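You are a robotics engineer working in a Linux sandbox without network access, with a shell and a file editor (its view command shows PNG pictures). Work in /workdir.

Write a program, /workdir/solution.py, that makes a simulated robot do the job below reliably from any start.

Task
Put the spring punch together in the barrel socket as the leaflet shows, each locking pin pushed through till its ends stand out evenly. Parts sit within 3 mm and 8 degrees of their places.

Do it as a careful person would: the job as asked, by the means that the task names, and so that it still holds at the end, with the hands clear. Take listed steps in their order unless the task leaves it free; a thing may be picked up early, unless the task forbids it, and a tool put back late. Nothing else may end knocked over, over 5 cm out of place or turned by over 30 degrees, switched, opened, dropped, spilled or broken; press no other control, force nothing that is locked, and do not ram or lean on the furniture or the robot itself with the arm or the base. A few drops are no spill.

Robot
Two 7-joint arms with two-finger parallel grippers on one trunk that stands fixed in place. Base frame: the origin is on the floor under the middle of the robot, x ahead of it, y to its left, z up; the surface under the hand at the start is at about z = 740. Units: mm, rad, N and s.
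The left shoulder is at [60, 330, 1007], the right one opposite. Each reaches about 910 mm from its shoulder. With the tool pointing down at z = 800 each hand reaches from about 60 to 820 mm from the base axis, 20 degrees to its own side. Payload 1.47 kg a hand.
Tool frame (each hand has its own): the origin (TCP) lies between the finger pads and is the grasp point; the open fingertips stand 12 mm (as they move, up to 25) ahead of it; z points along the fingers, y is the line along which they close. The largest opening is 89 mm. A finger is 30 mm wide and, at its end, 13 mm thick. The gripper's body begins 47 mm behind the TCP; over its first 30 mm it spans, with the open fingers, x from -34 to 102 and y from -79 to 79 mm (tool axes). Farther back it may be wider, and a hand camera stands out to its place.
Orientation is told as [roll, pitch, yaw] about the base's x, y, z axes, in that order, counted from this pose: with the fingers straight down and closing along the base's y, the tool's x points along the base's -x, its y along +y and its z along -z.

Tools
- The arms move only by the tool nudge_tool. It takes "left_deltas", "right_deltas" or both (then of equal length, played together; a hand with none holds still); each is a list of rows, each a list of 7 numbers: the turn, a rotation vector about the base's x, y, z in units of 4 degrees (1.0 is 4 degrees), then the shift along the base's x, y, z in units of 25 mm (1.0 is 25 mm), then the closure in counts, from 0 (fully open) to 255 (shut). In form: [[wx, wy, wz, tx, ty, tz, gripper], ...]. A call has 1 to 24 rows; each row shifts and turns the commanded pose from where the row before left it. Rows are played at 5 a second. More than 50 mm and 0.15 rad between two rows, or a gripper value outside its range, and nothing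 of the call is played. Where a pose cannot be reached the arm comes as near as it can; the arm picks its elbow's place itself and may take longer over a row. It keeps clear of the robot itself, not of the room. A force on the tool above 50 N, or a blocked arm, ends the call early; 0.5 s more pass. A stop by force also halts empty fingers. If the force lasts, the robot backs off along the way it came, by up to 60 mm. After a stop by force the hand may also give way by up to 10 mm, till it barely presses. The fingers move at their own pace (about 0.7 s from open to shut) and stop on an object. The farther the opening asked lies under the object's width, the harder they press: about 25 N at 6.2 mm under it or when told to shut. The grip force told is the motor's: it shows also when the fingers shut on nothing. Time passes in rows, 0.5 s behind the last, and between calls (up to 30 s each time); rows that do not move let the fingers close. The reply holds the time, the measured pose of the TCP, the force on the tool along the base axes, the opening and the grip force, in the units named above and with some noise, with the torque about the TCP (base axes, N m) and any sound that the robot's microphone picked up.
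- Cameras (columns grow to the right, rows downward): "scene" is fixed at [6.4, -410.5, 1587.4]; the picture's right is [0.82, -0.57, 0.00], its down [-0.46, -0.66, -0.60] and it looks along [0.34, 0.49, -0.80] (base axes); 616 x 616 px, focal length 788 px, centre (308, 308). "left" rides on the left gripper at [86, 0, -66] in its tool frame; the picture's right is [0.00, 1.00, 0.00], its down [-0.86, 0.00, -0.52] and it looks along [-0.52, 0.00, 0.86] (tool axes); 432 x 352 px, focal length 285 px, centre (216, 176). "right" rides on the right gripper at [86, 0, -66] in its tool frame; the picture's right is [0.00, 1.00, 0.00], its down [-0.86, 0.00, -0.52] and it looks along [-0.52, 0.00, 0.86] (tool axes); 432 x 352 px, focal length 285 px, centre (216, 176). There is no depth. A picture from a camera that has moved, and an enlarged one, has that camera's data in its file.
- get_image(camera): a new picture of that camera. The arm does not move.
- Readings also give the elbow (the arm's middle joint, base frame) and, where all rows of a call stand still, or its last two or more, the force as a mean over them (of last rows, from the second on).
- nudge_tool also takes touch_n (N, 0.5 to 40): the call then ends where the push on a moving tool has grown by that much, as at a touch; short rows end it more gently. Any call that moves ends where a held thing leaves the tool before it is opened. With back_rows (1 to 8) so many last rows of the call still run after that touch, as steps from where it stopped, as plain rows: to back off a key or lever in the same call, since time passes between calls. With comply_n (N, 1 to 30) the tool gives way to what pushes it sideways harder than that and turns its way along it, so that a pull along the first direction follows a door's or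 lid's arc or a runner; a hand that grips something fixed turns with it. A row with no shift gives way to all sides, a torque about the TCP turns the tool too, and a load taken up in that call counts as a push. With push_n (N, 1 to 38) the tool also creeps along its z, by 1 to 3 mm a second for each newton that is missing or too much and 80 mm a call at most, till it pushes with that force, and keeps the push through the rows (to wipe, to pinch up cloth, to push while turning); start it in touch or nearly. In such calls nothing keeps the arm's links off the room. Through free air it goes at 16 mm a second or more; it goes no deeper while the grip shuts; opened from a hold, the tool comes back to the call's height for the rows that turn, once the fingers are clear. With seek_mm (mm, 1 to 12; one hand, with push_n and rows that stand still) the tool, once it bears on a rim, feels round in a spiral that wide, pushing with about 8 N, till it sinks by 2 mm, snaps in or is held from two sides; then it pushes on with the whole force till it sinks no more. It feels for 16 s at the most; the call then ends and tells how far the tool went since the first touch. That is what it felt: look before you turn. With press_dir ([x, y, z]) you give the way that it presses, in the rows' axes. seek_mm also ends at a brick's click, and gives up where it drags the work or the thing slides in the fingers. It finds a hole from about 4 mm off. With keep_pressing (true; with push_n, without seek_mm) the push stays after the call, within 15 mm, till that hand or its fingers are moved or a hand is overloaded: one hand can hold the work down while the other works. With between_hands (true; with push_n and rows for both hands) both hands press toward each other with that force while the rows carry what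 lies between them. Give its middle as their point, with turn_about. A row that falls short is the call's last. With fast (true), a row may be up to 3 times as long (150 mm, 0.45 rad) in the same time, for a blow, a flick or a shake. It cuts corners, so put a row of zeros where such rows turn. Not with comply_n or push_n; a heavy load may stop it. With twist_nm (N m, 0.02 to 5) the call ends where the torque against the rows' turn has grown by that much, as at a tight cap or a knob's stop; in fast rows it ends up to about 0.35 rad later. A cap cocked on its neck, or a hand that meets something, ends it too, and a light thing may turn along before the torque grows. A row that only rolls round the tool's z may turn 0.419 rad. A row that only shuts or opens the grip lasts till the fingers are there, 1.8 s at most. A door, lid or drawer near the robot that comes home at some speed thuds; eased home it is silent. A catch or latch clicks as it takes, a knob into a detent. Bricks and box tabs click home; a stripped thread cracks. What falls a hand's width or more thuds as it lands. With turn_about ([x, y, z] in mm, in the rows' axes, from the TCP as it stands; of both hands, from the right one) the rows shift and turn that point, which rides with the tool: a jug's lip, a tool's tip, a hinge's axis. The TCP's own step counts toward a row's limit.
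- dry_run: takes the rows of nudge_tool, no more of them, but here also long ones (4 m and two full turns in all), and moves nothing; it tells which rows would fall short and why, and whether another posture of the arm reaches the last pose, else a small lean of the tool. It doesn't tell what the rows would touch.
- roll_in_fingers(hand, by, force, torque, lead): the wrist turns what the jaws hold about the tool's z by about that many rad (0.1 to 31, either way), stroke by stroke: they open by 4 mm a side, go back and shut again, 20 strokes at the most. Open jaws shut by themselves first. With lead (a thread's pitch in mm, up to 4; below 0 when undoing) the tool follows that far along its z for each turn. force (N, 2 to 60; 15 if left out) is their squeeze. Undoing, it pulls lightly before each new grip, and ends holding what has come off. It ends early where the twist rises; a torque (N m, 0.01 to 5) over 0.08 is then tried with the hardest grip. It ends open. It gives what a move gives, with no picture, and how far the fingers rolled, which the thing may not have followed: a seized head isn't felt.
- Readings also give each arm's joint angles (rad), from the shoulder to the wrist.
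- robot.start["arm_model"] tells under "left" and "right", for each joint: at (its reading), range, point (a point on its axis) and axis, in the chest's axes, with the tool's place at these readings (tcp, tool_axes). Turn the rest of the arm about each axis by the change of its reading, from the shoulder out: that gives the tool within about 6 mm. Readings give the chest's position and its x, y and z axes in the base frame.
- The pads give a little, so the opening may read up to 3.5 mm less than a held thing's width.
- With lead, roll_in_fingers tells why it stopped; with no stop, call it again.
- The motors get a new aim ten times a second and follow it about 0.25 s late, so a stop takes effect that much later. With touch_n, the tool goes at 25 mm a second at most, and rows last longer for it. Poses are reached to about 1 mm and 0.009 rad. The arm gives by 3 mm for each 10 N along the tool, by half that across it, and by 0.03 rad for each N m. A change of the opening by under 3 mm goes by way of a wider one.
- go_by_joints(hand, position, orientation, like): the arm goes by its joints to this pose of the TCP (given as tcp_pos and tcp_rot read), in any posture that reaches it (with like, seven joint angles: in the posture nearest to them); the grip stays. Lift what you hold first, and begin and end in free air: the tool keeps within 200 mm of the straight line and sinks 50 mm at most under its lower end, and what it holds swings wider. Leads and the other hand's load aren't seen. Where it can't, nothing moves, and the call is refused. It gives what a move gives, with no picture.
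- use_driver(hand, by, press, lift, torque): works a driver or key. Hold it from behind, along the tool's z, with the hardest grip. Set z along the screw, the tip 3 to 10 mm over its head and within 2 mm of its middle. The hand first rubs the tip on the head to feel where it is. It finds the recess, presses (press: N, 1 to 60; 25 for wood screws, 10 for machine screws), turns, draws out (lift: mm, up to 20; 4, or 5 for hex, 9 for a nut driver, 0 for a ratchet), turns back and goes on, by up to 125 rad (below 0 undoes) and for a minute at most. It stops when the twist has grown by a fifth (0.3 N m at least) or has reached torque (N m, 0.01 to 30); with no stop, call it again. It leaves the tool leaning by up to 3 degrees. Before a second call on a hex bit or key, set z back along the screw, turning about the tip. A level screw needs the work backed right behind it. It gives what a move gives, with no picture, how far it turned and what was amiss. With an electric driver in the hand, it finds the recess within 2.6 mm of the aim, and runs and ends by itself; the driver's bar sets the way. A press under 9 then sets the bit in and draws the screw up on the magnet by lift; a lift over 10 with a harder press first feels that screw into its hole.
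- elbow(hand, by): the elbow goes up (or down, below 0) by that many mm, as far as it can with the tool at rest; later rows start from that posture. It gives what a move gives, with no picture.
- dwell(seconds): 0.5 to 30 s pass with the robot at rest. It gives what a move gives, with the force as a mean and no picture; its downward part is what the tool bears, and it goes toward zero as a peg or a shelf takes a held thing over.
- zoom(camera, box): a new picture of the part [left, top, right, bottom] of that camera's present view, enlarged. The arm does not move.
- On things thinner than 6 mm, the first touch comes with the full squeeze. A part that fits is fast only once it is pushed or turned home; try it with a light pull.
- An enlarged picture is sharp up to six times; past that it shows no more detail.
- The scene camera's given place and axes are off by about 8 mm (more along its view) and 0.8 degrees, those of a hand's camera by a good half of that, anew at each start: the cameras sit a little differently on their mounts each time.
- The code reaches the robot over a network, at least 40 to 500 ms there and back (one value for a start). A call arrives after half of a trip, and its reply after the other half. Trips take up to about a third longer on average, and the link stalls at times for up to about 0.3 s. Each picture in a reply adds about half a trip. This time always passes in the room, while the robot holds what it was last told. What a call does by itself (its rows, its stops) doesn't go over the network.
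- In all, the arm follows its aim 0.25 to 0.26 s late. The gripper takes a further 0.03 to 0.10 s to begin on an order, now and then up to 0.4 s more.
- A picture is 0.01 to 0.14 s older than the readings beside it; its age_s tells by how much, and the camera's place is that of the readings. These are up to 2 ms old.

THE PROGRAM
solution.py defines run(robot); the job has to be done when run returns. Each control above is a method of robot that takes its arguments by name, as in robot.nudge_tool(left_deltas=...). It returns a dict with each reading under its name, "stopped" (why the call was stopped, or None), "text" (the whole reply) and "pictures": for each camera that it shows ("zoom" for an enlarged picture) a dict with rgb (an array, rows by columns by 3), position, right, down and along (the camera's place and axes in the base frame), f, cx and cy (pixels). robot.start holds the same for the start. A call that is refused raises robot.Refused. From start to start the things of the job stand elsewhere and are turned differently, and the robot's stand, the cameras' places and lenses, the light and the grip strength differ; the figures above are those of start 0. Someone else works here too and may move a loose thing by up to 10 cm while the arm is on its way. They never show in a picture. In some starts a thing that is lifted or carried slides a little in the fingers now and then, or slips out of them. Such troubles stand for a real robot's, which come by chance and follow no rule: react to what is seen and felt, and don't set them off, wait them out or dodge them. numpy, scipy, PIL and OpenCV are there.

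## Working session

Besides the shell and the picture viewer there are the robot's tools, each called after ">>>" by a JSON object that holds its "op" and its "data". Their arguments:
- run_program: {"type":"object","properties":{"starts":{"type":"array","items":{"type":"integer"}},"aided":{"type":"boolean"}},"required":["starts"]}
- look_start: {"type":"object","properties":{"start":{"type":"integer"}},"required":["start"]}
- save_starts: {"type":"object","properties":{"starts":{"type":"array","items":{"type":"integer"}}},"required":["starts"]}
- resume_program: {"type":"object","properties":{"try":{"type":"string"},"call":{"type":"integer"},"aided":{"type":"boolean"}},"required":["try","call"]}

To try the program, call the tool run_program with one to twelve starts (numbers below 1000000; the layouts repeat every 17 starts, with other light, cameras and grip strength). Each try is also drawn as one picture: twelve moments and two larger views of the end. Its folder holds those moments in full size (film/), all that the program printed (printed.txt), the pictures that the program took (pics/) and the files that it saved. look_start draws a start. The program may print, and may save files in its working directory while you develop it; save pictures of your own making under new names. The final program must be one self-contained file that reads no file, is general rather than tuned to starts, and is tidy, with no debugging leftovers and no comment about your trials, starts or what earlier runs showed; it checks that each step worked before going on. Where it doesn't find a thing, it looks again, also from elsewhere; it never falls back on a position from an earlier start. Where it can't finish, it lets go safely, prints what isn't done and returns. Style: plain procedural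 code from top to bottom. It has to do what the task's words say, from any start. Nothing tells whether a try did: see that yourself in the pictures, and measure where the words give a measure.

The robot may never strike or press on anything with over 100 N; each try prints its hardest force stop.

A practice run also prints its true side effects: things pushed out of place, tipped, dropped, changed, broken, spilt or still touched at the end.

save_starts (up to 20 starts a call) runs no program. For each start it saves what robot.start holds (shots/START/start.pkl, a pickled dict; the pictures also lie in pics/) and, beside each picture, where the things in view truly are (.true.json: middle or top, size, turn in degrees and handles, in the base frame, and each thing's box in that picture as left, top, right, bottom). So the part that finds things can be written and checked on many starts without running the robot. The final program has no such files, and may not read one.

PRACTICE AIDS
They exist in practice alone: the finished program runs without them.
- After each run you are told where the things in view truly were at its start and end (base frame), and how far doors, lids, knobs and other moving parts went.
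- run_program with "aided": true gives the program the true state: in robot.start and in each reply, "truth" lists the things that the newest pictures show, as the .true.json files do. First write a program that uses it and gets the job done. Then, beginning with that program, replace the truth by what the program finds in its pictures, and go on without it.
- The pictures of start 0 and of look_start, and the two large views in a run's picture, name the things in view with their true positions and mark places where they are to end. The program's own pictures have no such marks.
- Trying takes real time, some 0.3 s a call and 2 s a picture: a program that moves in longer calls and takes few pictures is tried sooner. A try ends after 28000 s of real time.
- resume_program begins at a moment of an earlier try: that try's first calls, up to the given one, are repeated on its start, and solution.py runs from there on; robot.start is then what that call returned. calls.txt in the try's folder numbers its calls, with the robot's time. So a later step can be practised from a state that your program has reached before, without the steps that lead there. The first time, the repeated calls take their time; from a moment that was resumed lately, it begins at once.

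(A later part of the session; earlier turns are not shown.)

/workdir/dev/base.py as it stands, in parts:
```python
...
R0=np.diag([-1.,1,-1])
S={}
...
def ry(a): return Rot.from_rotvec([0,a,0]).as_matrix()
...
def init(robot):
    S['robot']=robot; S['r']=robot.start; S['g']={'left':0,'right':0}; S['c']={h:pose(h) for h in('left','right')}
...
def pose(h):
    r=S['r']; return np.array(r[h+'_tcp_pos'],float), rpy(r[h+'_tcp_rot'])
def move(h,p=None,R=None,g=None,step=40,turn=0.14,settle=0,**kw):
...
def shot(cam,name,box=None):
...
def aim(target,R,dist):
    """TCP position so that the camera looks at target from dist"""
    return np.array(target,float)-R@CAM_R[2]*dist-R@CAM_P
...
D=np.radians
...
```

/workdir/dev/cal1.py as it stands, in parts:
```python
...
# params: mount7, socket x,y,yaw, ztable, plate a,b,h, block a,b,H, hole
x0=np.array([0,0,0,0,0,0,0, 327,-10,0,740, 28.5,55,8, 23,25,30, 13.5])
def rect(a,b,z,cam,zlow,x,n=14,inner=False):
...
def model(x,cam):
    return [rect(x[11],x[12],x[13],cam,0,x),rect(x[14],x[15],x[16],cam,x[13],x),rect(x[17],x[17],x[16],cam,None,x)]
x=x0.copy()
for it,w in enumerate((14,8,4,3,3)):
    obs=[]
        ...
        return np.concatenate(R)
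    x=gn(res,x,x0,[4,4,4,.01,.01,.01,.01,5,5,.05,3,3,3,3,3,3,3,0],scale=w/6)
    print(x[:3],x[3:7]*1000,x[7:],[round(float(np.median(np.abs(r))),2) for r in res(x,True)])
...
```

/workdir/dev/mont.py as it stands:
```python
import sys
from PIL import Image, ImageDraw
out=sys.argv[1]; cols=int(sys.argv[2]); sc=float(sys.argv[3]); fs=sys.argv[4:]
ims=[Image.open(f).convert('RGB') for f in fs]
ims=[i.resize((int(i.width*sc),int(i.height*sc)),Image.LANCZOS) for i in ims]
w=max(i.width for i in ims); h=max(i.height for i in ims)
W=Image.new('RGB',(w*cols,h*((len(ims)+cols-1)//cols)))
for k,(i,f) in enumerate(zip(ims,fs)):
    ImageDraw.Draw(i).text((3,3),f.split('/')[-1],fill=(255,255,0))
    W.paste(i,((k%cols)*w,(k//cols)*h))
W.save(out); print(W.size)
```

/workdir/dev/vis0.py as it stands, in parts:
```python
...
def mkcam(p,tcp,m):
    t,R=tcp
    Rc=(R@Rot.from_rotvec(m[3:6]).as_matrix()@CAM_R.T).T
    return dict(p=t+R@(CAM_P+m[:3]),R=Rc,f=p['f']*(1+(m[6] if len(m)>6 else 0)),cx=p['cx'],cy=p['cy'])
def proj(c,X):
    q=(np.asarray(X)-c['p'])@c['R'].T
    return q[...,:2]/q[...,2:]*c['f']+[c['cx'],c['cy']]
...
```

View /tmp/a.png

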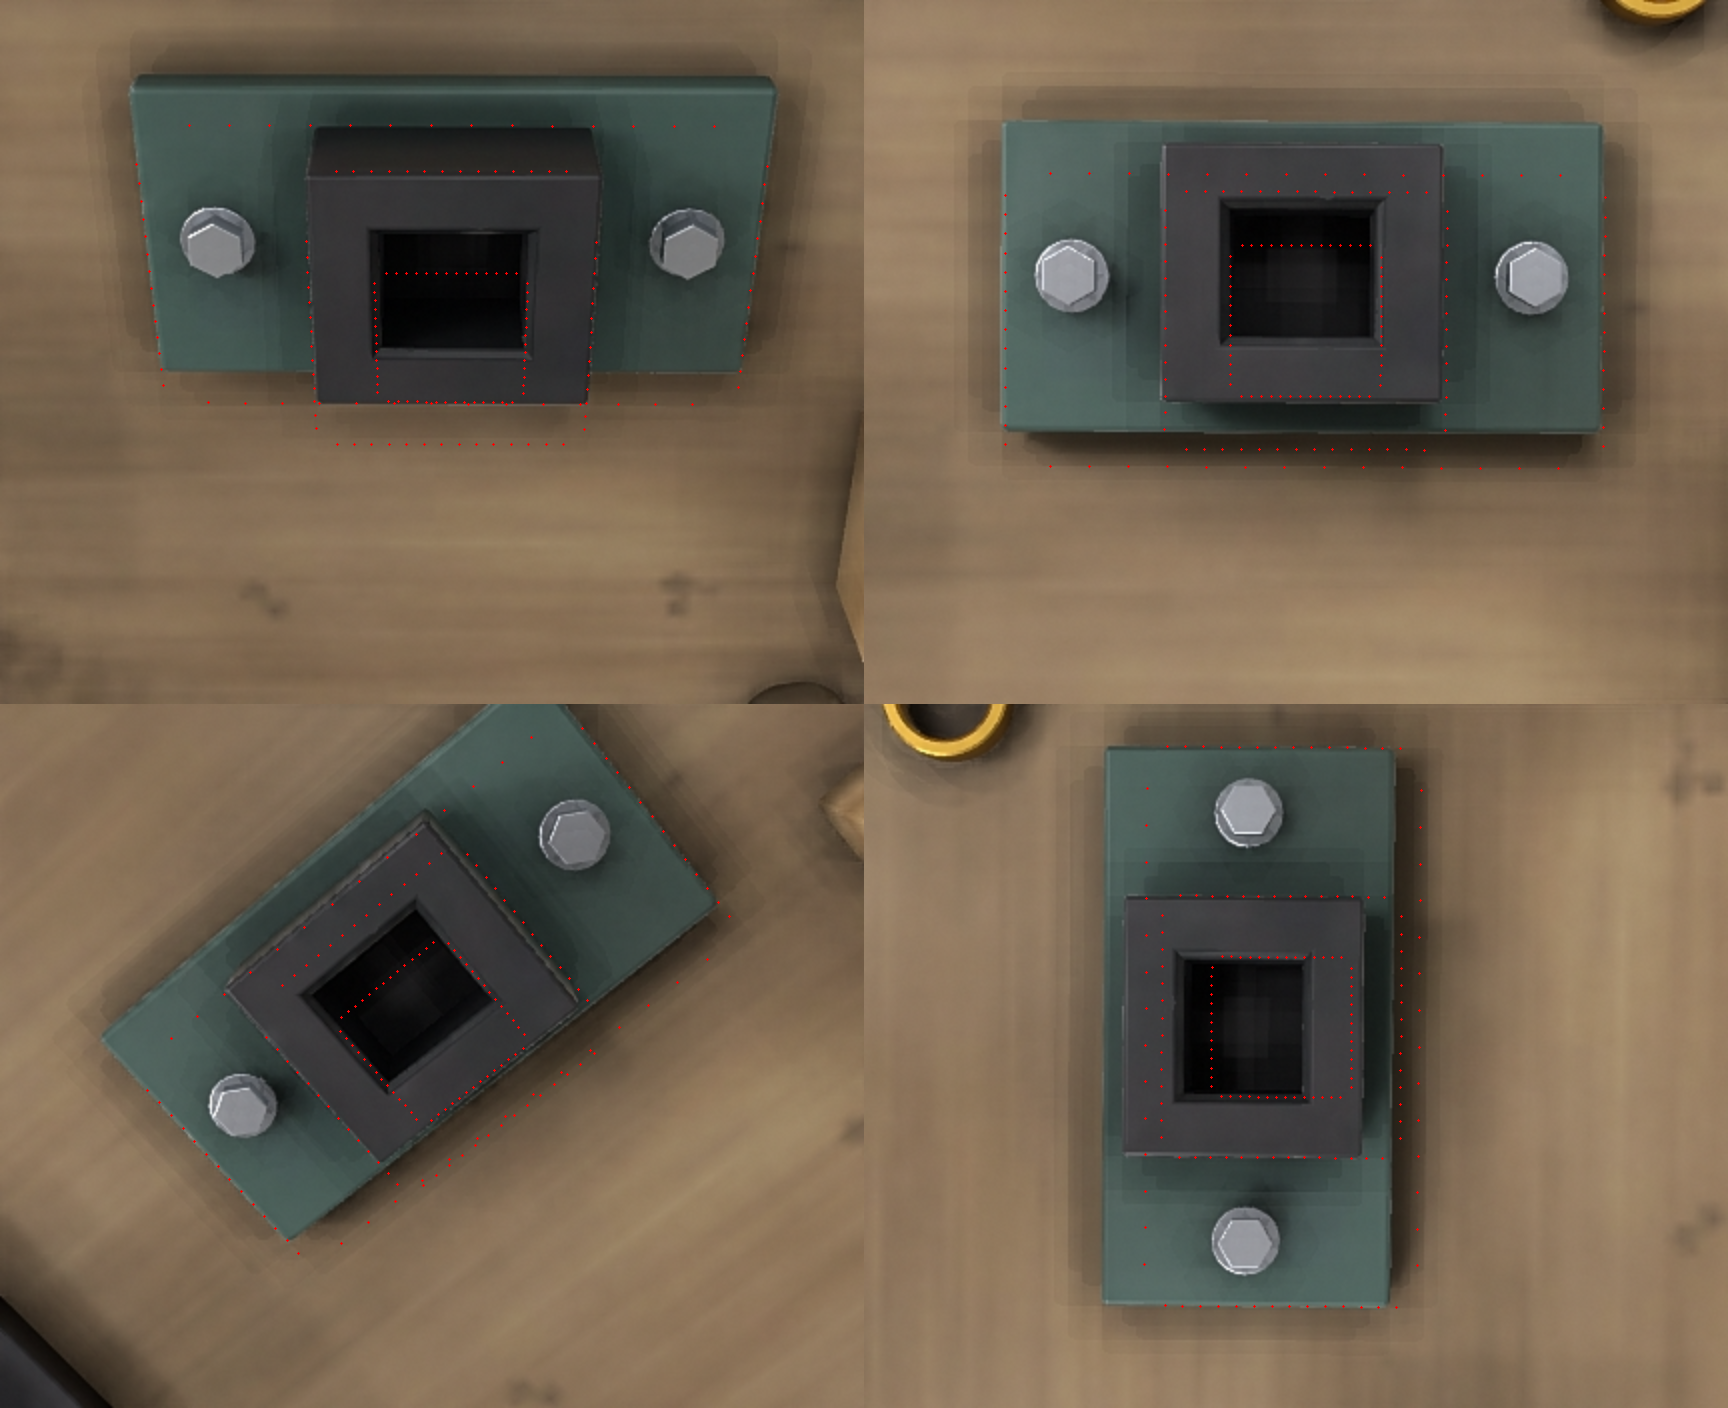

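```bash
cd /workdir/dev; sed -i 's/327,-10,0,740, 28.5,55,8/319,-10,0,740, 30,58,8/' cal1.py; export OMP_NUM_THREADS=1 OPENBLAS_NUM_THREADS=1; time timeout 200 python3 -u cal1.py ../runs/006_start0
```

```text
[-2.477 -0.775 -3.009] [-5.018 -5.448  4.788 -6.211] [317.45   -9.709  -0.009 737.236  30.201  58.317   8.711  23.117  25.383  30.57   13.5  ] [0.61, 2.23, 0.22, 0.64, 0.52, 0.61, 0.12, 0.6, 0.32, 0.39]
[-3.839 -1.007 -3.314] [-6.06  -1.033  5.132 -7.26 ] [317.309  -9.626  -0.009 737.136  29.944  58.352   8.521  23.137  25.429  30.265  13.5  ] [0.42, 1.89, 0.27, 1.21, 0.84, 0.59, 0.25, 0.48, 0.29, 0.35]
[-3.893 -1.105 -3.064] [-6.985 -1.333  5.807 -8.503] [317.349  -9.544  -0.011 736.455  29.919  58.372   9.209  23.131  25.408  31.013  13.5  ] [0.34, 1.97, 0.18, 1.12, 0.93, 0.45, 0.24, 0.53, 0.22, 0.35]
[-3.794 -1.119 -3.287] [-7.206 -1.273  6.018 -8.215] [317.322  -9.523  -0.011 736.031  29.88   58.375   9.74   23.062  25.393  31.542  13.5  ] [0.31, 2.01, 0.16, 1.05, 0.99, 0.38, 0.2, 0.52, 0.18, 0.38]
[-3.826 -1.146 -3.262] [-7.318 -1.237  6.17  -8.213] [317.327  -9.535  -0.011 735.926  29.882  58.375   9.812  23.075  25.414  31.561  13.5  ] [0.28, 2.02, 0.17, 1.06, 0.99, 0.38, 0.19, 0.53, 0.17, 0.37]
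real	0m5.230s
user	0m4.779s
sys	0m0.155s
```

```bash
cd /workdir/dev; cat >> cal1.py <<'EOF'
for v,(c0,o) in zip(V,obs):
    cam=mkcam(v,v['tcp'],x[:7]); A=[];B=[]
    for (P,N),(q,n,ok) in list(zip(model(x,c0),o))[:2]:
        uv=proj(cam,P); m=uv-uv.mean(0)
        A.append(np.c_[n,(n[:,1]*m[:,0]-n[:,0]*m[:,1])/100,(n*m).sum(1)/100][ok]); B.append(((q-uv)*n).sum(1)[ok])
    A=np.vstack(A);B=np.concatenate(B); w=np.ones(len(B))
    for _ in range(10):
        s=np.linalg.lstsq(A*w[:,None],B*w,rcond=None)[0]; r=B-A@s; w=1/np.sqrt(1+(r/.3)**2)
    mm=np.linalg.norm(cam['p']-[317,-10,750])/cam['f']
    print('shift mm',s[:2]*mm,'rot mrad, scale ppt',s[2:]*10,'res',np.median(abs(r)).round(2),v['reading']['right_joint angles'])
EOF
sed -i 's/for it,w in enumerate((14,8,4,3,3))/for it,w in enumerate((14,8,6,6))/; s/\[4,4,4,.01,.01,.01,.01,5,5,.05,3/[4,4,4,.01,.01,.01,0,5,5,.05,3/' cal1.py;  export OMP_NUM_THREADS=1 OPENBLAS_NUM_THREADS=1; python3 cal1.py ../runs/006_start0; cat ../shots/0/pics/000_right.json
```

```text
[-1.697 -0.719 -4.226] [-4.888 -5.513  4.9    0.   ] [317.469  -9.702  -0.009 737.183  30.162  58.24    8.725  23.094  25.357  30.6    13.5  ] [0.57, 2.28, 0.22, 0.64, 0.48, 0.62, 0.13, 0.58, 0.35, 0.37]
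[-3.036 -0.947 -4.975] [-5.945 -0.424  5.367  0.   ] [317.318  -9.622  -0.009 736.75   29.902  58.275   8.921  23.119  25.413  30.653  13.5  ] [0.34, 1.8, 0.29, 1.12, 0.85, 0.59, 0.22, 0.47, 0.28, 0.35]
[-2.965 -0.9   -5.062] [-6.185 -0.479  5.971  0.   ] [317.357  -9.582  -0.011 736.743  29.935  58.318   8.837  23.153  25.417  30.678  13.5  ] [0.33, 1.84, 0.22, 1.14, 0.87, 0.55, 0.25, 0.45, 0.22, 0.33]
[-3.018 -0.963 -5.051] [-6.409 -0.359  5.954  0.   ] [317.339  -9.584  -0.01  736.469  29.906  58.292   9.161  23.122  25.401  30.984  13.5  ] [0.3, 1.83, 0.21, 1.1, 0.88, 0.54, 0.24, 0.48, 0.22, 0.33]
shift mm [ 0.213 -0.024] rot mrad, scale ppt [2.181 3.348] res 0.24 [1.569, -0.264, -0.579, 2.419, -0.176, 0.953, -2.033]
shift mm [-0.895  0.203] rot mrad, scale ppt [-0.604  3.338] res 0.13 [1.37, 0.387, -0.834, 1.815, 0.529, 1.567, -2.777]
shift mm [-0.134 -0.017] rot mrad, scale ppt [-0.129 -2.938] res 0.11 [1.335, 0.288, -0.841, 1.515, 0.466, 1.897, -2.634]
shift mm [ 1.026 -0.723] rot mrad, scale ppt [-0.661 -1.241] res 0.13 [1.529, 0.019, -0.674, 2.061, 0.049, 1.323, -3.007]
shift mm [-0.533 -0.197] rot mrad, scale ppt [-2.282  0.534] res 0.13 [1.513, -0.176, -0.71, 2.274, 0.171, 1.021, -1.724]
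shift mm [ 0.28  -0.174] rot mrad, scale ppt [ 0.905 -0.15 ] res 0.16 [1.243, -0.525, -0.59, 2.695, 0.23, 0.571, -1.079]
shift mm [-0.009 -0.09 ] rot mrad, scale ppt [0.455 0.989] res 0.14 [1.63, -0.597, -0.995, 2.522, -0.077, 0.929, -2.339]
shift mm [-0.426  0.017] rot mrad, scale ppt [  0.939 -10.253] res 0.08 [1.772, 0.555, -1.005, 1.651, 0.372, 1.63, -2.517]
shift mm [0.158 0.095] rot mrad, scale ppt [-1.861 -2.158] res 0.12 [1.778, 0.328, -1.082, 1.871, 0.506, 1.429, -2.615]
shift mm [ 0.025 -0.143] rot mrad, scale ppt [-2.697  4.22 ] res 0.06 [1.911, -0.138, -1.216, 2.143, 0.101, 1.311, -2.468]
{"position": [325.7, -210.3, 1088.5], "right": [0.0003, 1.0, 0.0015], "down": [0.8559, -0.001, 0.5172], "along": [0.5172, 0.0011, -0.856], "f": 285.1, "cx": 216.0, "cy": 176.0, "age_s": 0.095}
```

```bash
cd /workdir/dev && cat > e3.py <<'EOF'
def run(robot):
    init(robot)
    move('left',[350,300,1050],R0)
    h='right'; T=[317,-10,760]; R=ry(D(20))@R0; p=aim(T,R,230)
    move(h,[300,-60,1020],R0)
    move(h,p,R,settle=3)
    n=[0]
    def snap(tag):
        q=shot(h,f'h{n[0]:02d}',[108,88,324,264]); q['tcp']=pose(h); q['cmd']=S['c'][h]; q['tag']=tag; pickle.dump(q,open(f'h{n[0]:02d}.pkl','wb')); n[0]+=1
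    snap('first')
    for ax in range(6):
        for sg in(1,-1):
            e=np.zeros(3); e[ax%3]=sg
            if ax<3: move(h,p+25*e,R)
            else: move(h,p,Rot.from_rotvec(e*.1).as_matrix()@R)
            move(h,p,R,settle=3); snap((ax,sg))
    for ax in range(3):
        e=np.zeros(3); e[ax]=1
        for k in(.4,.8,1.2,1.6,1.2,.8,.4,0):
            move(h,p+k*e,R,settle=2); snap(('s',ax,k))
EOF
cat base.py e3.py > ../solution.py
```

```text
(no output)
```

>>> {"op": "run_program", "data": {"starts": [0]}}

```text
start 0: the program ran to its end; ended at 101 s after 88 calls; force stops 0; side effects: none; picture: runs/007_start0/film.png
truly, at the start (base frame, mm): drilled barrel middle [449.0, 73.0, 782.0], turned -78.0 degrees; return spring middle [374.0, 162.0, 768.0], turned -88.0 degrees; pointed plunger middle [375.0, 104.0, 816.0], turned -88.0 degrees; locking pin middle [241.0, -180.0, 743.0], turned -90.0 degrees; outer spring middle [423.0, -129.0, 759.0], turned 65.0 degrees; brass collar middle [254.0, 58.0, 744.0], turned -128.0 degrees; locking pin middle [238.0, -117.0, 743.0], turned 158.0 degrees; pin rest middle [327.0, -160.0, 752.0], turned -90.0 degrees; plunger stand middle [374.0, 164.0, 765.0], turned -88.0 degrees; leaflet middle [653.0, -10.0, 873.0], turned -99.0 degrees; scrap tray middle [442.0, -550.0, 754.0], turned -90.0 degrees
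truly, at the end (base frame, mm): drilled barrel middle [449.0, 73.0, 782.0], turned -78.0 degrees; return spring middle [374.0, 162.0, 768.0], turned -88.0 degrees; pointed plunger middle [375.0, 104.0, 816.0], turned -88.0 degrees; locking pin middle [241.0, -180.0, 743.0], turned -90.0 degrees; brass collar middle [254.0, 58.0, 744.0], turned -128.0 degrees; locking pin middle [238.0, -117.0, 743.0], turned 158.0 degrees; pin rest middle [327.0, -160.0, 752.0], turned -90.0 degrees; plunger stand middle [374.0, 164.0, 765.0], turned -88.0 degrees; leaflet middle [653.0, -10.0, 873.0], turned -99.0 degrees
```

```bash
cd /workdir/dev; cat > hy.py <<'EOF'
from vis0 import *
import glob,sys
V=[pickle.load(open(f,'rb')) for f in sorted(glob.glob(sys.argv[1]+'/h*.pkl'))]
m=np.array([-3,-1,-5,-.0064,-.0004,.006])
g0=cv2.cvtColor(V[0]['rgb'],cv2.COLOR_RGB2GRAY).astype(np.float32)
T=np.array([317.3,-9.6,755]); u0=proj(mkcam(V[0],V[0]['tcp'],m),T)
mask=np.zeros(g0.shape,np.uint8); mask[int(u0[1])-85:int(u0[1])+85,int(u0[0])-160:int(u0[0])+160]=1
for v in V:
    g=cv2.cvtColor(v['rgb'],cv2.COLOR_RGB2GRAY).astype(np.float32)
    W=np.eye(2,3,dtype=np.float32)
    _,W=cv2.findTransformECC(g0,g,W,cv2.MOTION_AFFINE,(3,100,1e-6),mask,5)
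    u=W@np.r_[u0,1]; k=230/v['f']
    up=proj(mkcam(v,v['tcp'],m),T)
    print(v['tag'],'meas-cmd',v['tcp'][0]-v['cmd'][0],(1000*Rot.from_matrix(v['tcp'][1]@v['cmd'][1].T).as_rotvec()).round(1),'img',((u-u0)*k).round(2),'img-pred',((u-up)*k).round(2))
EOF
OMP_NUM_THREADS=1 python3 hy.py $(ls -d ../runs/*/ | tail -1)
```

```text
first meas-cmd [-0.658 -2.     0.876] [-0.9 -2.1 -1.7] img [0. 0.] img-pred [0. 0.]
(0, 1) meas-cmd [-0.458 -0.7   -0.524] [-0.9 -0.1  0.3] img [-1.66 -0.25] img-pred [-0.44 -0.57]
(0, -1) meas-cmd [-1.058  0.7   -1.124] [ 0.  -2.1  0. ] img [-2.36 -0.08] img-pred [ 0.33 -0.83]
(1, 1) meas-cmd [-0.358  0.6   -0.524] [-0.  -0.1 -1. ] img [-2.31  0.1 ] img-pred [ 0.31 -0.13]
(1, -1) meas-cmd [ 0.942 -0.1    0.676] [-1.9 -2.1  0.7] img [-1.73 -2.33] img-pred [-0.04 -0.86]
(2, 1) meas-cmd [ 0.442 -2.     0.076] [0.9 0.9 1.7] img [ 0.46 -1.9 ] img-pred [ 0.66 -1.38]
(2, -1) meas-cmd [ 2.742 -3.6   -0.924] [0.9 0.9 1.7] img [ 1.88 -3.63] img-pred [ 0.52 -1.06]
(3, 1) meas-cmd [ 1.742 -3.1   -0.624] [ 0.9 -1.1 -0.3] img [ 0.38 -2.16] img-pred [-0.47 -0.24]
(3, -1) meas-cmd [ 0.942 -1.1   -0.024] [ 2.8 -1.1 -2. ] img [ 0.34 -1.55] img-pred [ 1.72 -0.31]
(4, 1) meas-cmd [ 1.142  0.1   -0.224] [-0.9  1.9 -1.7] img [-0.73 -1.27] img-pred [ 1.3  -0.28]
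(4, -1) meas-cmd [ 2.242  0.2   -0.624] [-1.9  2.9  0.7] img [-0.8  -1.45] img-pred [1.17 0.4 ]
(5, 1) meas-cmd [ 1.542 -0.9    0.676] [-0.9  1.9  2.3] img [-1.36 -1.18] img-pred [-0.35  0.34]
(5, -1) meas-cmd [ 1.742 -0.7    0.276] [ 0.  -0.1  0. ] img [-1.74 -1.48] img-pred [-0.37  0.43]
('s', 0, 0.4) meas-cmd [ 1.342 -0.7    0.176] [ 0.  -0.1  0. ] img [-1.72 -1.48] img-pred [-0.36  0.42]
('s', 0, 0.8) meas-cmd [ 0.942 -0.7    0.176] [ 0.  -0.1  0. ] img [-1.72 -1.47] img-pred [-0.35  0.43]
('s', 0, 1.2) meas-cmd [ 0.542 -0.7    0.176] [ 0.  -0.1  0. ] img [-1.72 -1.47] img-pred [-0.35  0.43]
('s', 0, 1.6) meas-cmd [-0.358 -1.     0.276] [ 0.  -0.1  0. ] img [-1.15 -2.33] img-pred [-0.08 -0.89]
('s', 0, 1.2) meas-cmd [-0.058 -1.     0.276] [ 0.  -0.1  0. ] img [-1.15 -2.32] img-pred [-0.08 -0.98]
('s', 0, 0.8) meas-cmd [ 0.342 -1.     0.276] [ 0.  -0.1  0. ] img [-1.16 -2.33] img-pred [-0.08 -0.99]
('s', 0, 0.4) meas-cmd [ 0.742 -1.     0.276] [ 0.  -0.1  0. ] img [-1.18 -2.32] img-pred [-0.11 -0.98]
('s', 0, 0) meas-cmd [ 0.742 -2.1   -0.824] [ 0.  -0.1  0. ] img [-0.34 -1.68] img-pred [-0.35 -0.89]
('s', 1, 0.4) meas-cmd [ 0.742 -2.5   -0.824] [ 0.  -0.1  0. ] img [-0.34 -1.69] img-pred [-0.35 -0.9 ]
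('s', 1, 0.8) meas-cmd [ 0.642 -1.8   -0.424] [ 0.  -0.1  0. ] img [-0.91 -0.87] img-pred [ 0.15 -0.12]
('s', 1, 1.2) meas-cmd [-0.358 -0.2    1.176] [ 0.  -0.1  0. ] img [-2.27 -0.81] img-pred [ 0.73 -0.76]
('s', 1, 1.6) meas-cmd [-0.358 -0.6    1.176] [ 0.  -0.1  0. ] img [-2.25 -0.82] img-pred [ 0.75 -0.78]
('s', 1, 1.2) meas-cmd [-0.358 -0.2    1.176] [ 0.  -0.1  0. ] img [-2.25 -0.82] img-pred [ 0.75 -0.78]
('s', 1, 0.8) meas-cmd [-0.358  0.2    1.176] [ 0.  -0.1  0. ] img [-2.26 -0.81] img-pred [ 0.74 -0.77]
('s', 1, 0.4) meas-cmd [ 0.742 -0.7    1.076] [ 0.  -0.1  0. ] img [-1.64 -1.59] img-pred [ 0.11 -0.5 ]
('s', 1, 0) meas-cmd [ 0.642 -0.3    1.076] [ 0.  -0.1  0. ] img [-1.66 -1.58] img-pred [ 0.1 -0.6]
('s', 2, 0.4) meas-cmd [ 2.242 -1.     0.876] [ 0.  -0.1  0. ] img [-1.14 -2.38] img-pred [-0.05  0.16]
('s', 2, 0.8) meas-cmd [ 0.742 -0.6    0.076] [ 0.  -0.1  0. ] img [-1.65 -1.55] img-pred [-0.19 -0.49]
('s', 2, 1.2) meas-cmd [ 0.742 -0.6   -0.224] [ 0.  -0.1  0. ] img [-1.66 -1.55] img-pred [-0.19 -0.48]
('s', 2, 1.6) meas-cmd [ 0.542 -0.2    0.376] [ 0.  -0.1  0. ] img [-1.65 -1.69] img-pred [ 0.21 -0.66]
('s', 2, 1.2) meas-cmd [ 1.342 -1.2    0.476] [ 0.  -0.1  0. ] img [-1.62 -1.51] img-pred [-0.72  0.25]
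('s', 2, 0.8) meas-cmd [ 1.942 -1.    -0.524] [ 0.  -0.1  0. ] img [-1.1  -2.33] img-pred [-0.02 -0.23]
('s', 2, 0.4) meas-cmd [ 1.842 -1.    -0.124] [ 0.  -0.1  0. ] img [-1.12 -2.33] img-pred [-0.04 -0.32]
('s', 2, 0) meas-cmd [ 0.442 -1.    -0.524] [ 0.  -0.1  0. ] img [-1.07 -2.11] img-pred [-0.01 -1.57]
```

```bash
cd /workdir/dev; cat > hy2.py <<'EOF'
from vis0 import *
import glob,sys
V=[pickle.load(open(f,'rb')) for f in sorted(glob.glob(sys.argv[1]+'/h*.pkl'))]
M=eval(open('../runs/002_start1/printed.txt').read().split('\n')[1])['right']
def fk(M,q):
    R=np.eye(3); t=np.zeros(3)
    for a,p,d in zip(M['axis'],M['point'],np.array(q)-M['at']):
        a=np.array(a)/np.linalg.norm(a); Q=Rot.from_rotvec(a*d).as_matrix(); t=t+R@(p-Q@p); R=R@Q
    return R@M['tcp']+t+[0,0,1007],R@np.array(M['tool_axes']).T
m=np.array([-3,-1,-5,-.0064,-.0004,.006])
g0=cv2.cvtColor(V[0]['rgb'],cv2.COLOR_RGB2GRAY).astype(np.float32)
T=np.array([317.3,-9.6,755]); u0=proj(mkcam(V[0],V[0]['tcp'],m),T)
mask=np.zeros(g0.shape,np.uint8); mask[int(u0[1])-85:int(u0[1])+85,int(u0[0])-160:int(u0[0])+160]=1
q0=np.array(V[0]['reading']['right_joint angles']); E=[]
for v in V:
    g=cv2.cvtColor(v['rgb'],cv2.COLOR_RGB2GRAY).astype(np.float32)
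    W=np.eye(2,3,dtype=np.float32)
    _,W=cv2.findTransformECC(g0,g,W,cv2.MOTION_AFFINE,(3,100,1e-6),mask,5)
    u=W@np.r_[u0,1]; k=230/v['f']
    q=v['reading']['right_joint angles']; F=fk(M,q)
    e=[(u-proj(mkcam(v,P,m),T))*k for P in(v['tcp'],F,v['cmd'])]; E.append(e)
    print(str(v['tag']).ljust(14),((q-q0)*1000).round().astype(int),'tcp-fk',(v['tcp'][0]-F[0]).round(1),'fk-cmd',(F[0]-v['cmd'][0]).round(1),'img',((u-u0)*k).round(2),'img-fk',e[1].round(2),v['reading']['chest position'])
print(np.std(E,0))
EOF
OMP_NUM_THREADS=1 python3 hy2.py $(ls -d ../runs/*/ | tail -1)
```

```text
first          [0 0 0 0 0 0 0] tcp-fk [ 0.1 -0.5  1.2] fk-cmd [-0.8 -1.5 -0.3] img [0. 0.] img-fk [ 0.55 -0.05] [0.1, -0.7, 1007.3]
(0, 1)         [ 26  17 -30  -7  17   7 -12] tcp-fk [-0.  -0.5  0.9] fk-cmd [-0.4 -0.2 -1.4] img [-1.66 -0.25] img-fk [ 0.09 -0.64] [0.1, -0.7, 1007.3]
(0, -1)        [  8  17 -12  -9  15   6 -10] tcp-fk [-1.3  0.6  0.6] fk-cmd [ 0.3  0.1 -1.7] img [-2.36 -0.08] img-fk [-0.38  0.14] [0.1, -0.7, 1007.3]
(1, 1)         [-7  8  7 -9  7  6 -4] tcp-fk [ 0.2 -0.1 -0.6] fk-cmd [-0.5  0.7  0. ] img [-2.31  0.1 ] img-fk [ 0.46 -0.08] [0.1, -0.7, 1007.3]
(1, -1)        [ 38  22 -47 -18  21  18 -17] tcp-fk [-0.5 -0.6 -1. ] fk-cmd [1.5 0.5 1.6] img [-1.73 -2.33] img-fk [ 0.96 -0.46] [0.1, -0.7, 1007.3]
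(2, 1)         [ 19  14 -28  -9  12   9 -16] tcp-fk [-1.3 -0.2  0.1] fk-cmd [ 1.7 -1.8 -0.1] img [ 0.46 -1.9 ] img-fk [0.86 0.18] [0.1, -0.7, 1007.3]
(2, -1)        [ -6  12  -9  -9   7   9 -17] tcp-fk [-1.1  0.6 -0.4] fk-cmd [ 3.8 -4.2 -0.5] img [ 1.88 -3.63] img-fk [-0.15  0.29] [0.1, -0.7, 1007.3]
(3, 1)         [-13   7   5  -6   5   4 -10] tcp-fk [-0.2 -0.7 -0. ] fk-cmd [ 1.9 -2.4 -0.6] img [ 0.38 -2.16] img-fk [0.34 0.01] [0.1, -0.7, 1007.3]
(3, -1)        [ 40  17 -51  -6  19   9 -19] tcp-fk [-0.3  1.1  0.6] fk-cmd [ 1.2 -2.2 -0.6] img [ 0.34 -1.55] img-fk [ 0.52 -0.18] [0.1, -0.7, 1007.3]
(4, 1)         [ 31  24 -40 -13  21  13 -19] tcp-fk [-0.   0.7  0.8] fk-cmd [ 1.2 -0.6 -1. ] img [-0.73 -1.27] img-fk [ 0.55 -0.14] [0.1, -0.7, 1007.3]
(4, -1)        [ 22  24 -33 -16  21  16 -21] tcp-fk [ 0.4  0.8 -0.3] fk-cmd [ 1.8 -0.6 -0.4] img [-0.8  -1.45] img-fk [0.58 0.16] [0.1, -0.7, 1007.3]
(5, 1)         [ 14  17 -21 -14  14  14 -14] tcp-fk [ 0.6 -0.5  0.3] fk-cmd [ 1.  -0.4  0.4] img [-1.36 -1.18] img-fk [ 0.16 -0.12] [0.1, -0.7, 1007.3]
(5, -1)        [ 54  27 -63 -14  26  14 -23] tcp-fk [ 0.6 -1.   0.5] fk-cmd [ 1.1  0.3 -0.2] img [-1.74 -1.48] img-fk [ 0.65 -0.05] [0.1, -0.7, 1007.3]
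('s', 0, 0.4)  [ 54  27 -63 -14  26  14 -23] tcp-fk [ 0.6 -1.   0.4] fk-cmd [ 0.7  0.3 -0.2] img [-1.72 -1.48] img-fk [ 0.66 -0.05] [0.1, -0.7, 1007.3]
('s', 0, 0.8)  [ 54  27 -63 -14  26  14 -23] tcp-fk [ 0.6 -1.   0.4] fk-cmd [ 0.3  0.3 -0.2] img [-1.72 -1.47] img-fk [ 0.67 -0.04] [0.1, -0.7, 1007.3]
('s', 0, 1.2)  [ 54  27 -63 -14  26  14 -23] tcp-fk [ 0.6 -1.   0.4] fk-cmd [-0.1  0.3 -0.2] img [-1.72 -1.47] img-fk [ 0.66 -0.04] [0.1, -0.7, 1007.3]
('s', 0, 1.6)  [ 50  27 -63 -14  26  16 -26] tcp-fk [-0.7  0.   0.5] fk-cmd [ 0.3 -1.  -0.2] img [-1.15 -2.33] img-fk [-0.02 -0.34] [0.1, -0.7, 1007.3]
('s', 0, 1.2)  [ 50  27 -63 -14  26  16 -26] tcp-fk [-0.8  0.   0.5] fk-cmd [ 0.7 -1.  -0.2] img [-1.15 -2.32] img-fk [-0.03 -0.33] [0.1, -0.7, 1007.3]
('s', 0, 0.8)  [ 50  27 -63 -14  26  16 -26] tcp-fk [-0.8  0.   0.5] fk-cmd [ 1.1 -1.  -0.2] img [-1.16 -2.33] img-fk [-0.03 -0.34] [0.1, -0.7, 1007.3]
('s', 0, 0.4)  [ 50  27 -63 -14  26  16 -26] tcp-fk [-0.8  0.   0.5] fk-cmd [ 1.5 -1.  -0.2] img [-1.18 -2.32] img-fk [-0.05 -0.32] [0.1, -0.7, 1007.3]
('s', 0, 0)    [ 52  22 -65 -11  22  14 -23] tcp-fk [-1.2 -0.3 -1.1] fk-cmd [ 2.  -1.8  0.3] img [-0.34 -1.68] img-fk [0.1  0.65] [0.1, -0.7, 1007.3]
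('s', 1, 0.4)  [ 52  24 -65 -11  22  14 -23] tcp-fk [-1.3 -0.1 -0.5] fk-cmd [ 2.  -2.4 -0.3] img [-0.34 -1.69] img-fk [-0.4   0.57] [0.1, -0.7, 1007.3]
('s', 1, 0.8)  [ 54  22 -63  -9  22  13 -21] tcp-fk [0.3 0.2 0. ] fk-cmd [ 0.4 -2.  -0.4] img [-0.91 -0.87] img-fk [-0.13 -0.33] [0.1, -0.7, 1007.3]
('s', 1, 1.2)  [ 54  22 -61 -14  22  16 -19] tcp-fk [-0.7  0.6  0.1] fk-cmd [ 0.3 -0.8  1.1] img [-2.27 -0.81] img-fk [0.23 0.03] [0.1, -0.7, 1007.3]
('s', 1, 1.6)  [ 54  22 -61 -14  22  16 -19] tcp-fk [-0.7  0.6  0.1] fk-cmd [ 0.3 -1.2  1.1] img [-2.25 -0.82] img-fk [0.25 0.01] [0.1, -0.7, 1007.3]
('s', 1, 1.2)  [ 54  22 -61 -14  22  16 -19] tcp-fk [-0.7  0.6  0.1] fk-cmd [ 0.3 -0.8  1.1] img [-2.25 -0.82] img-fk [0.25 0.01] [0.1, -0.7, 1007.3]
('s', 1, 0.8)  [ 54  22 -61 -14  22  16 -19] tcp-fk [-0.7  0.6  0.1] fk-cmd [ 0.3 -0.4  1.1] img [-2.26 -0.81] img-fk [0.24 0.02] [0.1, -0.7, 1007.3]
('s', 1, 0.4)  [ 52  24 -61 -14  24  16 -21] tcp-fk [-0.1 -0.3  0.5] fk-cmd [ 0.8 -0.4  0.5] img [-1.64 -1.59] img-fk [ 0.48 -0.51] [0.1, -0.7, 1007.3]
('s', 1, 0)    [ 52  24 -61 -14  24  16 -21] tcp-fk [-0.2 -0.3  0.5] fk-cmd [0.8 0.  0.5] img [-1.66 -1.58] img-fk [ 0.47 -0.51] [0.1, -0.7, 1007.3]
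('s', 2, 0.4)  [ 50  26 -61 -16  24  18 -23] tcp-fk [ 0.7 -0.6  0.7] fk-cmd [ 1.5 -0.4  0.2] img [-1.14 -2.38] img-fk [ 0.44 -0.64] [0.1, -0.7, 1007.3]
('s', 2, 0.8)  [ 52  24 -61 -14  22  16 -21] tcp-fk [-0.2 -0.3  0.4] fk-cmd [ 1.  -0.3 -0.3] img [-1.65 -1.55] img-fk [-0.07 -0.17] [0.1, -0.7, 1007.3]
('s', 2, 1.2)  [ 52  24 -61 -14  22  16 -21] tcp-fk [-0.2 -0.3  0.5] fk-cmd [ 1.  -0.3 -0.7] img [-1.66 -1.55] img-fk [-0.08 -0.17] [0.1, -0.7, 1007.3]
('s', 2, 1.6)  [ 52  21 -61 -16  21  18 -19] tcp-fk [-0.6 -0.4 -0. ] fk-cmd [1.1 0.2 0.4] img [-1.65 -1.69] img-fk [0.7  0.07] [0.1, -0.7, 1007.3]
('s', 2, 1.2)  [ 50  24 -59 -14  22  16 -21] tcp-fk [ 0.4 -0.9  1.3] fk-cmd [ 1.  -0.3 -0.8] img [-1.62 -1.51] img-fk [-0.05 -0.23] [0.1, -0.7, 1007.3]
('s', 2, 0.8)  [ 48  24 -59 -16  22  18 -23] tcp-fk [ 0.3 -0.4 -0.8] fk-cmd [ 1.7 -0.6  0.2] img [-1.1  -2.33] img-fk [ 0.41 -0.31] [0.1, -0.7, 1007.3]
('s', 2, 0.4)  [ 48  24 -59 -16  22  18 -23] tcp-fk [ 0.2 -0.4 -0.8] fk-cmd [ 1.7 -0.6  0.6] img [-1.12 -2.33] img-fk [ 0.39 -0.31] [0.1, -0.7, 1007.3]
('s', 2, 0)    [ 47  26 -59 -14  24  14 -24] tcp-fk [-1.8 -0.2 -0.3] fk-cmd [ 2.2 -0.8 -0.2] img [-1.07 -2.11] img-fk [0.27 0.38] [0.1, -0.7, 1007.3]
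[[0.535 0.535]
 [0.333 0.291]
 [0.851 0.753]]
```

```bash
cd /workdir/dev && cat > base.py <<'EOF'
import numpy as np, time, pickle
from PIL import Image
from scipy.spatial.transform import Rotation as Rot
np.set_printoptions(precision=2,suppress=True,linewidth=200)
D=np.radians
R0=np.diag([-1.,1,-1])
S={}
def rpy(r): return Rot.from_euler('xyz',r).as_matrix()@R0
def rz(a): return Rot.from_rotvec([0,0,a]).as_matrix()
def ry(a): return Rot.from_rotvec([0,a,0]).as_matrix()
def rx(a): return Rot.from_rotvec([a,0,0]).as_matrix()
def rvec(R): return Rot.from_matrix(R).as_rotvec()
def init(robot):
    S['robot']=robot; S['r']=robot.start; S['M']=robot.start.get('arm_model')
    S['g']={h:(0 if robot.start[h+'_grip_width']>85 else (255 if robot.start[h+'_grip_force']>5 else cnt(robot.start[h+'_grip_width']))) for h in('left','right')}
    S['c']={h:pose(h) for h in('left','right')}
def cnt(w): return float(np.clip((88.9-w)/0.35,0,255))
def upd(r):
    S['r']=r; return r
def fk(h,q):
    M=S['M'][h]; R=np.eye(3); t=np.zeros(3)
    for a,p,d in zip(M['axis'],M['point'],np.array(q)-M['at']):
        a=np.array(a)/np.linalg.norm(a); Q=Rot.from_rotvec(a*d).as_matrix(); t=t+R@(p-Q@p); R=R@Q
    return R@M['tcp']+t+[0,0,1007],Rot.from_matrix(R@np.array(M['tool_axes']).T).as_matrix()
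def told(h):
    r=S['r']; return np.array(r[h+'_tcp_pos'],float), rpy(r[h+'_tcp_rot'])
def pose(h):
    return fk(h,S['r'][h+'_joint angles']) if S['M'] else told(h)
def move(h,p=None,R=None,g=None,step=40,turn=0.14,settle=0,**kw):
    p0,Ra=S['c'][h]
    p=p0 if p is None else np.array(p,float); R=Ra if R is None else R
    if g is not None: S['g'][h]=g
    w=rvec(R@Ra.T); d=p-p0
    n=max(1,int(np.ceil(max(np.linalg.norm(d)/step,np.linalg.norm(w)/turn))))
    rows=[list(w/n/np.radians(4))+list(d/n/25)+[S['g'][h]]]*n+[[0]*6+[S['g'][h]]]*settle
    for i in range(0,len(rows),24):
        r=upd(S['robot'].nudge_tool(**{h+'_deltas':rows[i:i+24]},**kw))
        if r['stopped']:
            print('STOP',r['stopped']); S['c'][h]=pose(h); return r
    S['c'][h]=(p,R)
    if 'push_n' in kw or 'comply_n' in kw: S['c'][h]=pose(h)
    return r
def goto(h,p,R=None,tol=0.7,**kw):
    R=S['c'][h][1] if R is None else R
    r=move(h,p,R,**kw)
    for i in range(4):
        a,b=pose(h)
        if r['stopped'] or (np.linalg.norm(a-p)<tol and np.linalg.norm(rvec(b@R.T))<0.006): break
        if np.linalg.norm(a-p)>10: print('SHORT',h,a-p,rvec(b@R.T),r[h+'_joint angles']); S['c'][h]=pose(h); break
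        S['c'][h]=(a,b); r=move(h,p,R)
    return r
def rel(h,d,**kw): return move(h,S['c'][h][0]+d,**kw)
def err(h,p,R):
    a,b=pose(h); return np.round(a-p,2),np.round(1000*rvec(b@R.T),1)
def st(h,tag=''):
    r=S['r']; print(tag,h,'fk',pose(h)[0],'told',r[h+'_tcp_pos'],r[h+'_tcp_rot'],'F',r.get(h+'_mean force',r[h+'_force']),'T',r[h+'_wrist_torque'],'w',r[h+'_grip_width'],r[h+'_grip_force'],[l for l in r['text'].split('\n') if not l.startswith(('left','right','time','chest'))] or '')
def tr(name):
    return [x for x in S['r']['truth']['things'] if name in x['name']] if isinstance(S['r']['truth'],dict) else [x for x in S['r']['truth'] if name in x['name']]
def shot(cam,name,box=None):
    if box is None:
        r=S['robot'].get_image(camera=cam); p=r['pictures'][cam]
    else:
        r=S['robot'].zoom(camera=cam,box=[int(x) for x in box]); p=r['pictures']['zoom']
    p=dict(p); p['reading']={k:v for k,v in S['r'].items() if k not in('pictures',)}
    p['truth']=r.get('truth'); p['cam']=cam
    p['poses']={h:pose(h) for h in('left','right')}
    if cam!='scene': p['tcp']=pose(cam)
    pickle.dump(p,open(name+'.pkl','wb')); Image.fromarray(p['rgb']).save(name+'.png')
    return p
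CAM_P=np.array([86.,0,-66]); A=np.arctan2(.5173,.8558)
CAM_R=np.array([[0,1,0],[-np.cos(A),0,-np.sin(A)],[-np.sin(A),0,np.cos(A)]])
def aim(target,R,dist):
    """TCP position so that the camera looks at target from dist"""
    return np.array(target,float)-R@CAM_R[2]*dist-R@CAM_P
def zbox(k,c=(216,176)):
    n=int(round(16/k)); w,h=27*n,22*n
    l=int(np.clip(c[0]-w/2,0,432-w)); t=int(np.clip(c[1]-h/2,0,352-h)); return [l,t,l+w,t+h]
def look(h,name,X,k):
    p,R=pose(h); q=CAM_R@(R.T@(np.array(X)-p)-CAM_P)
    return shot(h,name,zbox(k,q[:2]/q[2]*285.1+[216,176]))
def slook(name,X,w=110):
    c=S['robot'].start['pictures']['scene'] if 'scene' in S['robot'].start['pictures'] else None
    if c is None: c=S.setdefault('sc',S['robot'].get_image(camera='scene')['pictures']['scene'])
    d=np.array(X)-c['position']; u=np.array([d@c['right'],d@c['down']])/(d@c['along'])*c['f']+308
    l,t=np.clip(u-w/2,0,616-w).astype(int); return shot('scene',name,[l,t,l+w,t+w])
EOF
cat > e4.py <<'EOF'
def run(robot):
    init(robot)
    print(robot.start['truth'])
    K=np.array([317.3,-9.6,0]); h='left'
    move('right',[330,-300,1000],R0)
    # barrel
    R=rz(D(12))@R0
    goto(h,[449,73,920],R,g=cnt(45))
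    look(h,'b0',[449,73,800],2)
    goto(h,[449,73,850],R); goto(h,[449,73,825],R); st(h,'pre')
    move(h,g=255,settle=2); st(h,'grip')
    move(h,[449,73,990],R); st(h,'up')
    shot(h,'b1')
    move(h,[400,-9.6,990],R0)
    move(h,K+[0,0,990],R0)
    goto(h,K+[0,0,865],R0); st(h,'over'); shot(h,'b2')
    move(h,K+[0,0,815],step=5,touch_n=8); st(h,'in')
    upd(robot.dwell(seconds=0.5)); st(h)
    move(h,g=cnt(45),settle=2); st(h,'open')
    move(h,K+[0,0,960]); p=look(h,'b3',K+[0,0,800],2); print(p['truth'])
    # return spring: camera side away from the plunger
    R=rz(D(-88))@R0
    R=rz(D(272))@R0
    move(h,[374,162,1000],rz(D(90))@R0,g=cnt(25))
    move(h,[374,162,1000],rz(D(180))@R0)
    goto(h,[374,162,1000],R); st(h,'turned'); print(S['r'][h+'_joint angles'])
    goto(h,[374,162,920],R)
    slook('r0',[374,140,880],220)
    move(h,[374,162,830],step=10,touch_n=4); st(h,'down')
    slook('r1',[374,140,860],220)
    goto(h,[374,162,830],R)
    move(h,[374,162,805],step=10,touch_n=4); st(h,'down')
    slook('r2',[374,140,840],220)
    shot(h,'r3')
    for g in (215,225,232,240):
        move(h,g=g,settle=1); st(h,f'g{g}')
    move(h,[374,162,1000]); st(h,'up'); shot(h,'r4',zbox(2,(216,200)))
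EOF
cat base.py e4.py > ../solution.py
```

```text
(no output)
```

>>> {"op": "run_program", "data": {"starts": [0], "aided": true}}

```text
start 0: the program ran to its end; ended at 85 s after 61 calls; force stops 0; side effects: sp inner is still touched; picture: runs/008_start0/film.png
truly, at the start (base frame, mm): drilled barrel middle [449.0, 73.0, 782.0], turned -78.0 degrees; return spring middle [374.0, 162.0, 768.0], turned -88.0 degrees; pointed plunger middle [375.0, 104.0, 816.0], turned -88.0 degrees; locking pin middle [241.0, -180.0, 743.0], turned -90.0 degrees; outer spring middle [423.0, -129.0, 759.0], turned 65.0 degrees; brass collar middle [254.0, 58.0, 744.0], turned -128.0 degrees; locking pin middle [238.0, -117.0, 743.0], turned 158.0 degrees; pin rest middle [327.0, -160.0, 752.0], turned -90.0 degrees; plunger stand middle [374.0, 164.0, 765.0], turned -88.0 degrees; leaflet middle [653.0, -10.0, 873.0], turned -99.0 degrees; scrap tray middle [442.0, -550.0, 754.0], turned -90.0 degrees
truly, at the end (base frame, mm): drilled barrel middle [317.0, -10.0, 792.0], turned -90.0 degrees; return spring middle [373.0, 164.0, 965.0], turned -89.0 degrees; pointed plunger middle [375.0, 104.0, 816.0], turned -88.0 degrees; locking pin middle [241.0, -180.0, 743.0], turned -90.0 degrees; outer spring middle [423.0, -129.0, 759.0], turned 65.0 degrees; brass collar middle [254.0, 58.0, 744.0], turned -128.0 degrees; locking pin middle [238.0, -117.0, 743.0], turned 158.0 degrees; plunger stand middle [372.0, 164.0, 765.0], turned -88.0 degrees; pin rest middle [327.0, -160.0, 752.0], turned -90.0 degrees; leaflet middle [653.0, -10.0, 873.0], turned -99.0 degrees; scrap tray middle [442.0, -550.0, 754.0], turned -90.0 degrees
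: 0, 'foot_top_z': [744.0, 792.0]}, {'name': 'pointed plunger', 'centre': [375.0, 104.0, 816.0], 'size': [18.0, 18.0, 140.0], 'yaw': -88.0, 'tilt': 0, 'foot_top_z': [746.0, 886.0]}, {'name': 'locking pin', 'centre': [241.0, -180.0, 743.0], 'size': [40.0, 6.0, 6.0], 'yaw': -90.0, 'tilt': 0, 'foot_top_z': [740.0, 746.0]}, {'name': 'outer spring', 'centre': [423.0, -129.0, 759.0], 'size': [24.0, 24.0, 38.0], 'yaw': 65.0, 'tilt': 0, 'foot_top_z': [740.0, 778.0]}, {'name': 'brass collar', 'centre': [254.0, 58.0, 744.0], 'size': [26.0, 26.0, 8.0], 'yaw': -128.0, 'tilt': 0, 'foot_top_z': [740.0, 748.0]}, {'name': 'locking pin', 'centre': [238.0, -117.0, 743.0], 'size': [40.0, 6.0, 6.0], 'yaw': 158.0, 'tilt': 0, 'foot_top_z': [740.0, 746.0]}, {'name': 'plunger stand', 'centre': [374.0, 164.0, 765.0], 'size': [176.0, 64.0, 50.0], 'yaw': -88.0, 'tilt': 0, 'foot_top_z': [740.0, 790.0]}, {'name': 'pin rest', 'centre': [327.0, -160.0, 752.0], 'size': [64.0, 84.0, 24.0], 'yaw': -90.0, 'tilt': 0, 'foot_top_z': [740.0, 764.0]}, {'name': 'leaflet', 'centre': [653.0, -10.0, 873.0], 'size': [420.0, 193.0, 265.0], 'yaw': -99.0, 'tilt': 0, 'foot_top_z': [740.0, 1005.0]}, {'name': 'scrap tray', 'centre': [442.0, -550.0, 754.0], 'size': [140.0, 90.0, 28.0], 'yaw': -90.0, 'tilt': 0, 'foot_top_z': [740.0, 768.0]}]
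turned left fk [373.46 161.45 999.33] told [372.9, 162.9, 999.6] [-0.007, -0.002, -1.539] F [0.3, 0.2, -0.2] T [0.01, 0.07, -0.01] w 25.7 0.0 
[-0.106, -0.469, 0.508, 2.335, 0.241, 1.237, 1.876]
down left fk [374.31 159.42 830.53] told [373.9, 159.6, 830.4] [0.007, -0.001, -1.535] F [0.7, 0.0, 0.5] T [-0.03, -0.02, 0.0] w 25.7 0.0 
down left fk [372.01 163.89 803.62] told [372.4, 164.5, 804.2] [0.003, -0.004, -1.534] F [-0.5, -0.1, 0.9] T [-0.08, 0.04, -0.03] w 25.7 0.1 
g215 left fk [372.01 163.89 803.62] told [372.3, 164.6, 804.3] [0.003, -0.004, -1.534] F [0.01, -0.06, 0.45] T [-0.05, -0.03, 0.0] w 13.5 0.2 
g225 left fk [372.41 163.96 804.18] told [372.3, 164.6, 804.3] [0.003, -0.004, -1.534] F [0.08, 0.18, 0.22] T [-0.01, 0.0, 0.01] w 10.5 0.0 
g232 left fk [372.41 163.96 804.18] told [372.3, 164.6, 804.3] [0.003, -0.004, -1.534] F [0.07, 0.06, 0.12] T [-0.01, 0.0, 0.01] w 9.5 15.7 
g240 left fk [372.41 163.96 804.18] told [372.3, 164.6, 804.3] [0.003, -0.004, -1.534] F [-0.02, -0.05, 0.09] T [-0.01, -0.01, -0.03] w 9.5 15.8 
up left fk [ 372.1   165.88 1000.38] told [372.7, 165.2, 1000.9] [0.005, -0.002, -1.534] F [0.3, 0.3, -0.8] T [0.02, 0.04, -0.01] w 9.5 15.3
```

```bash
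cd /workdir/runs; d=$(ls -d */ | tail -1); cd $d; echo $d; tail -3 calls.txt; python3 ../../dev/mont.py /tmp/a.png 4 0.8 b?.png r?.png
```

```text
008_start0/
59 82.0 s nudge_tool
60 83.9 s nudge_tool
61 84.3 s zoom
(1968, 1476)
```

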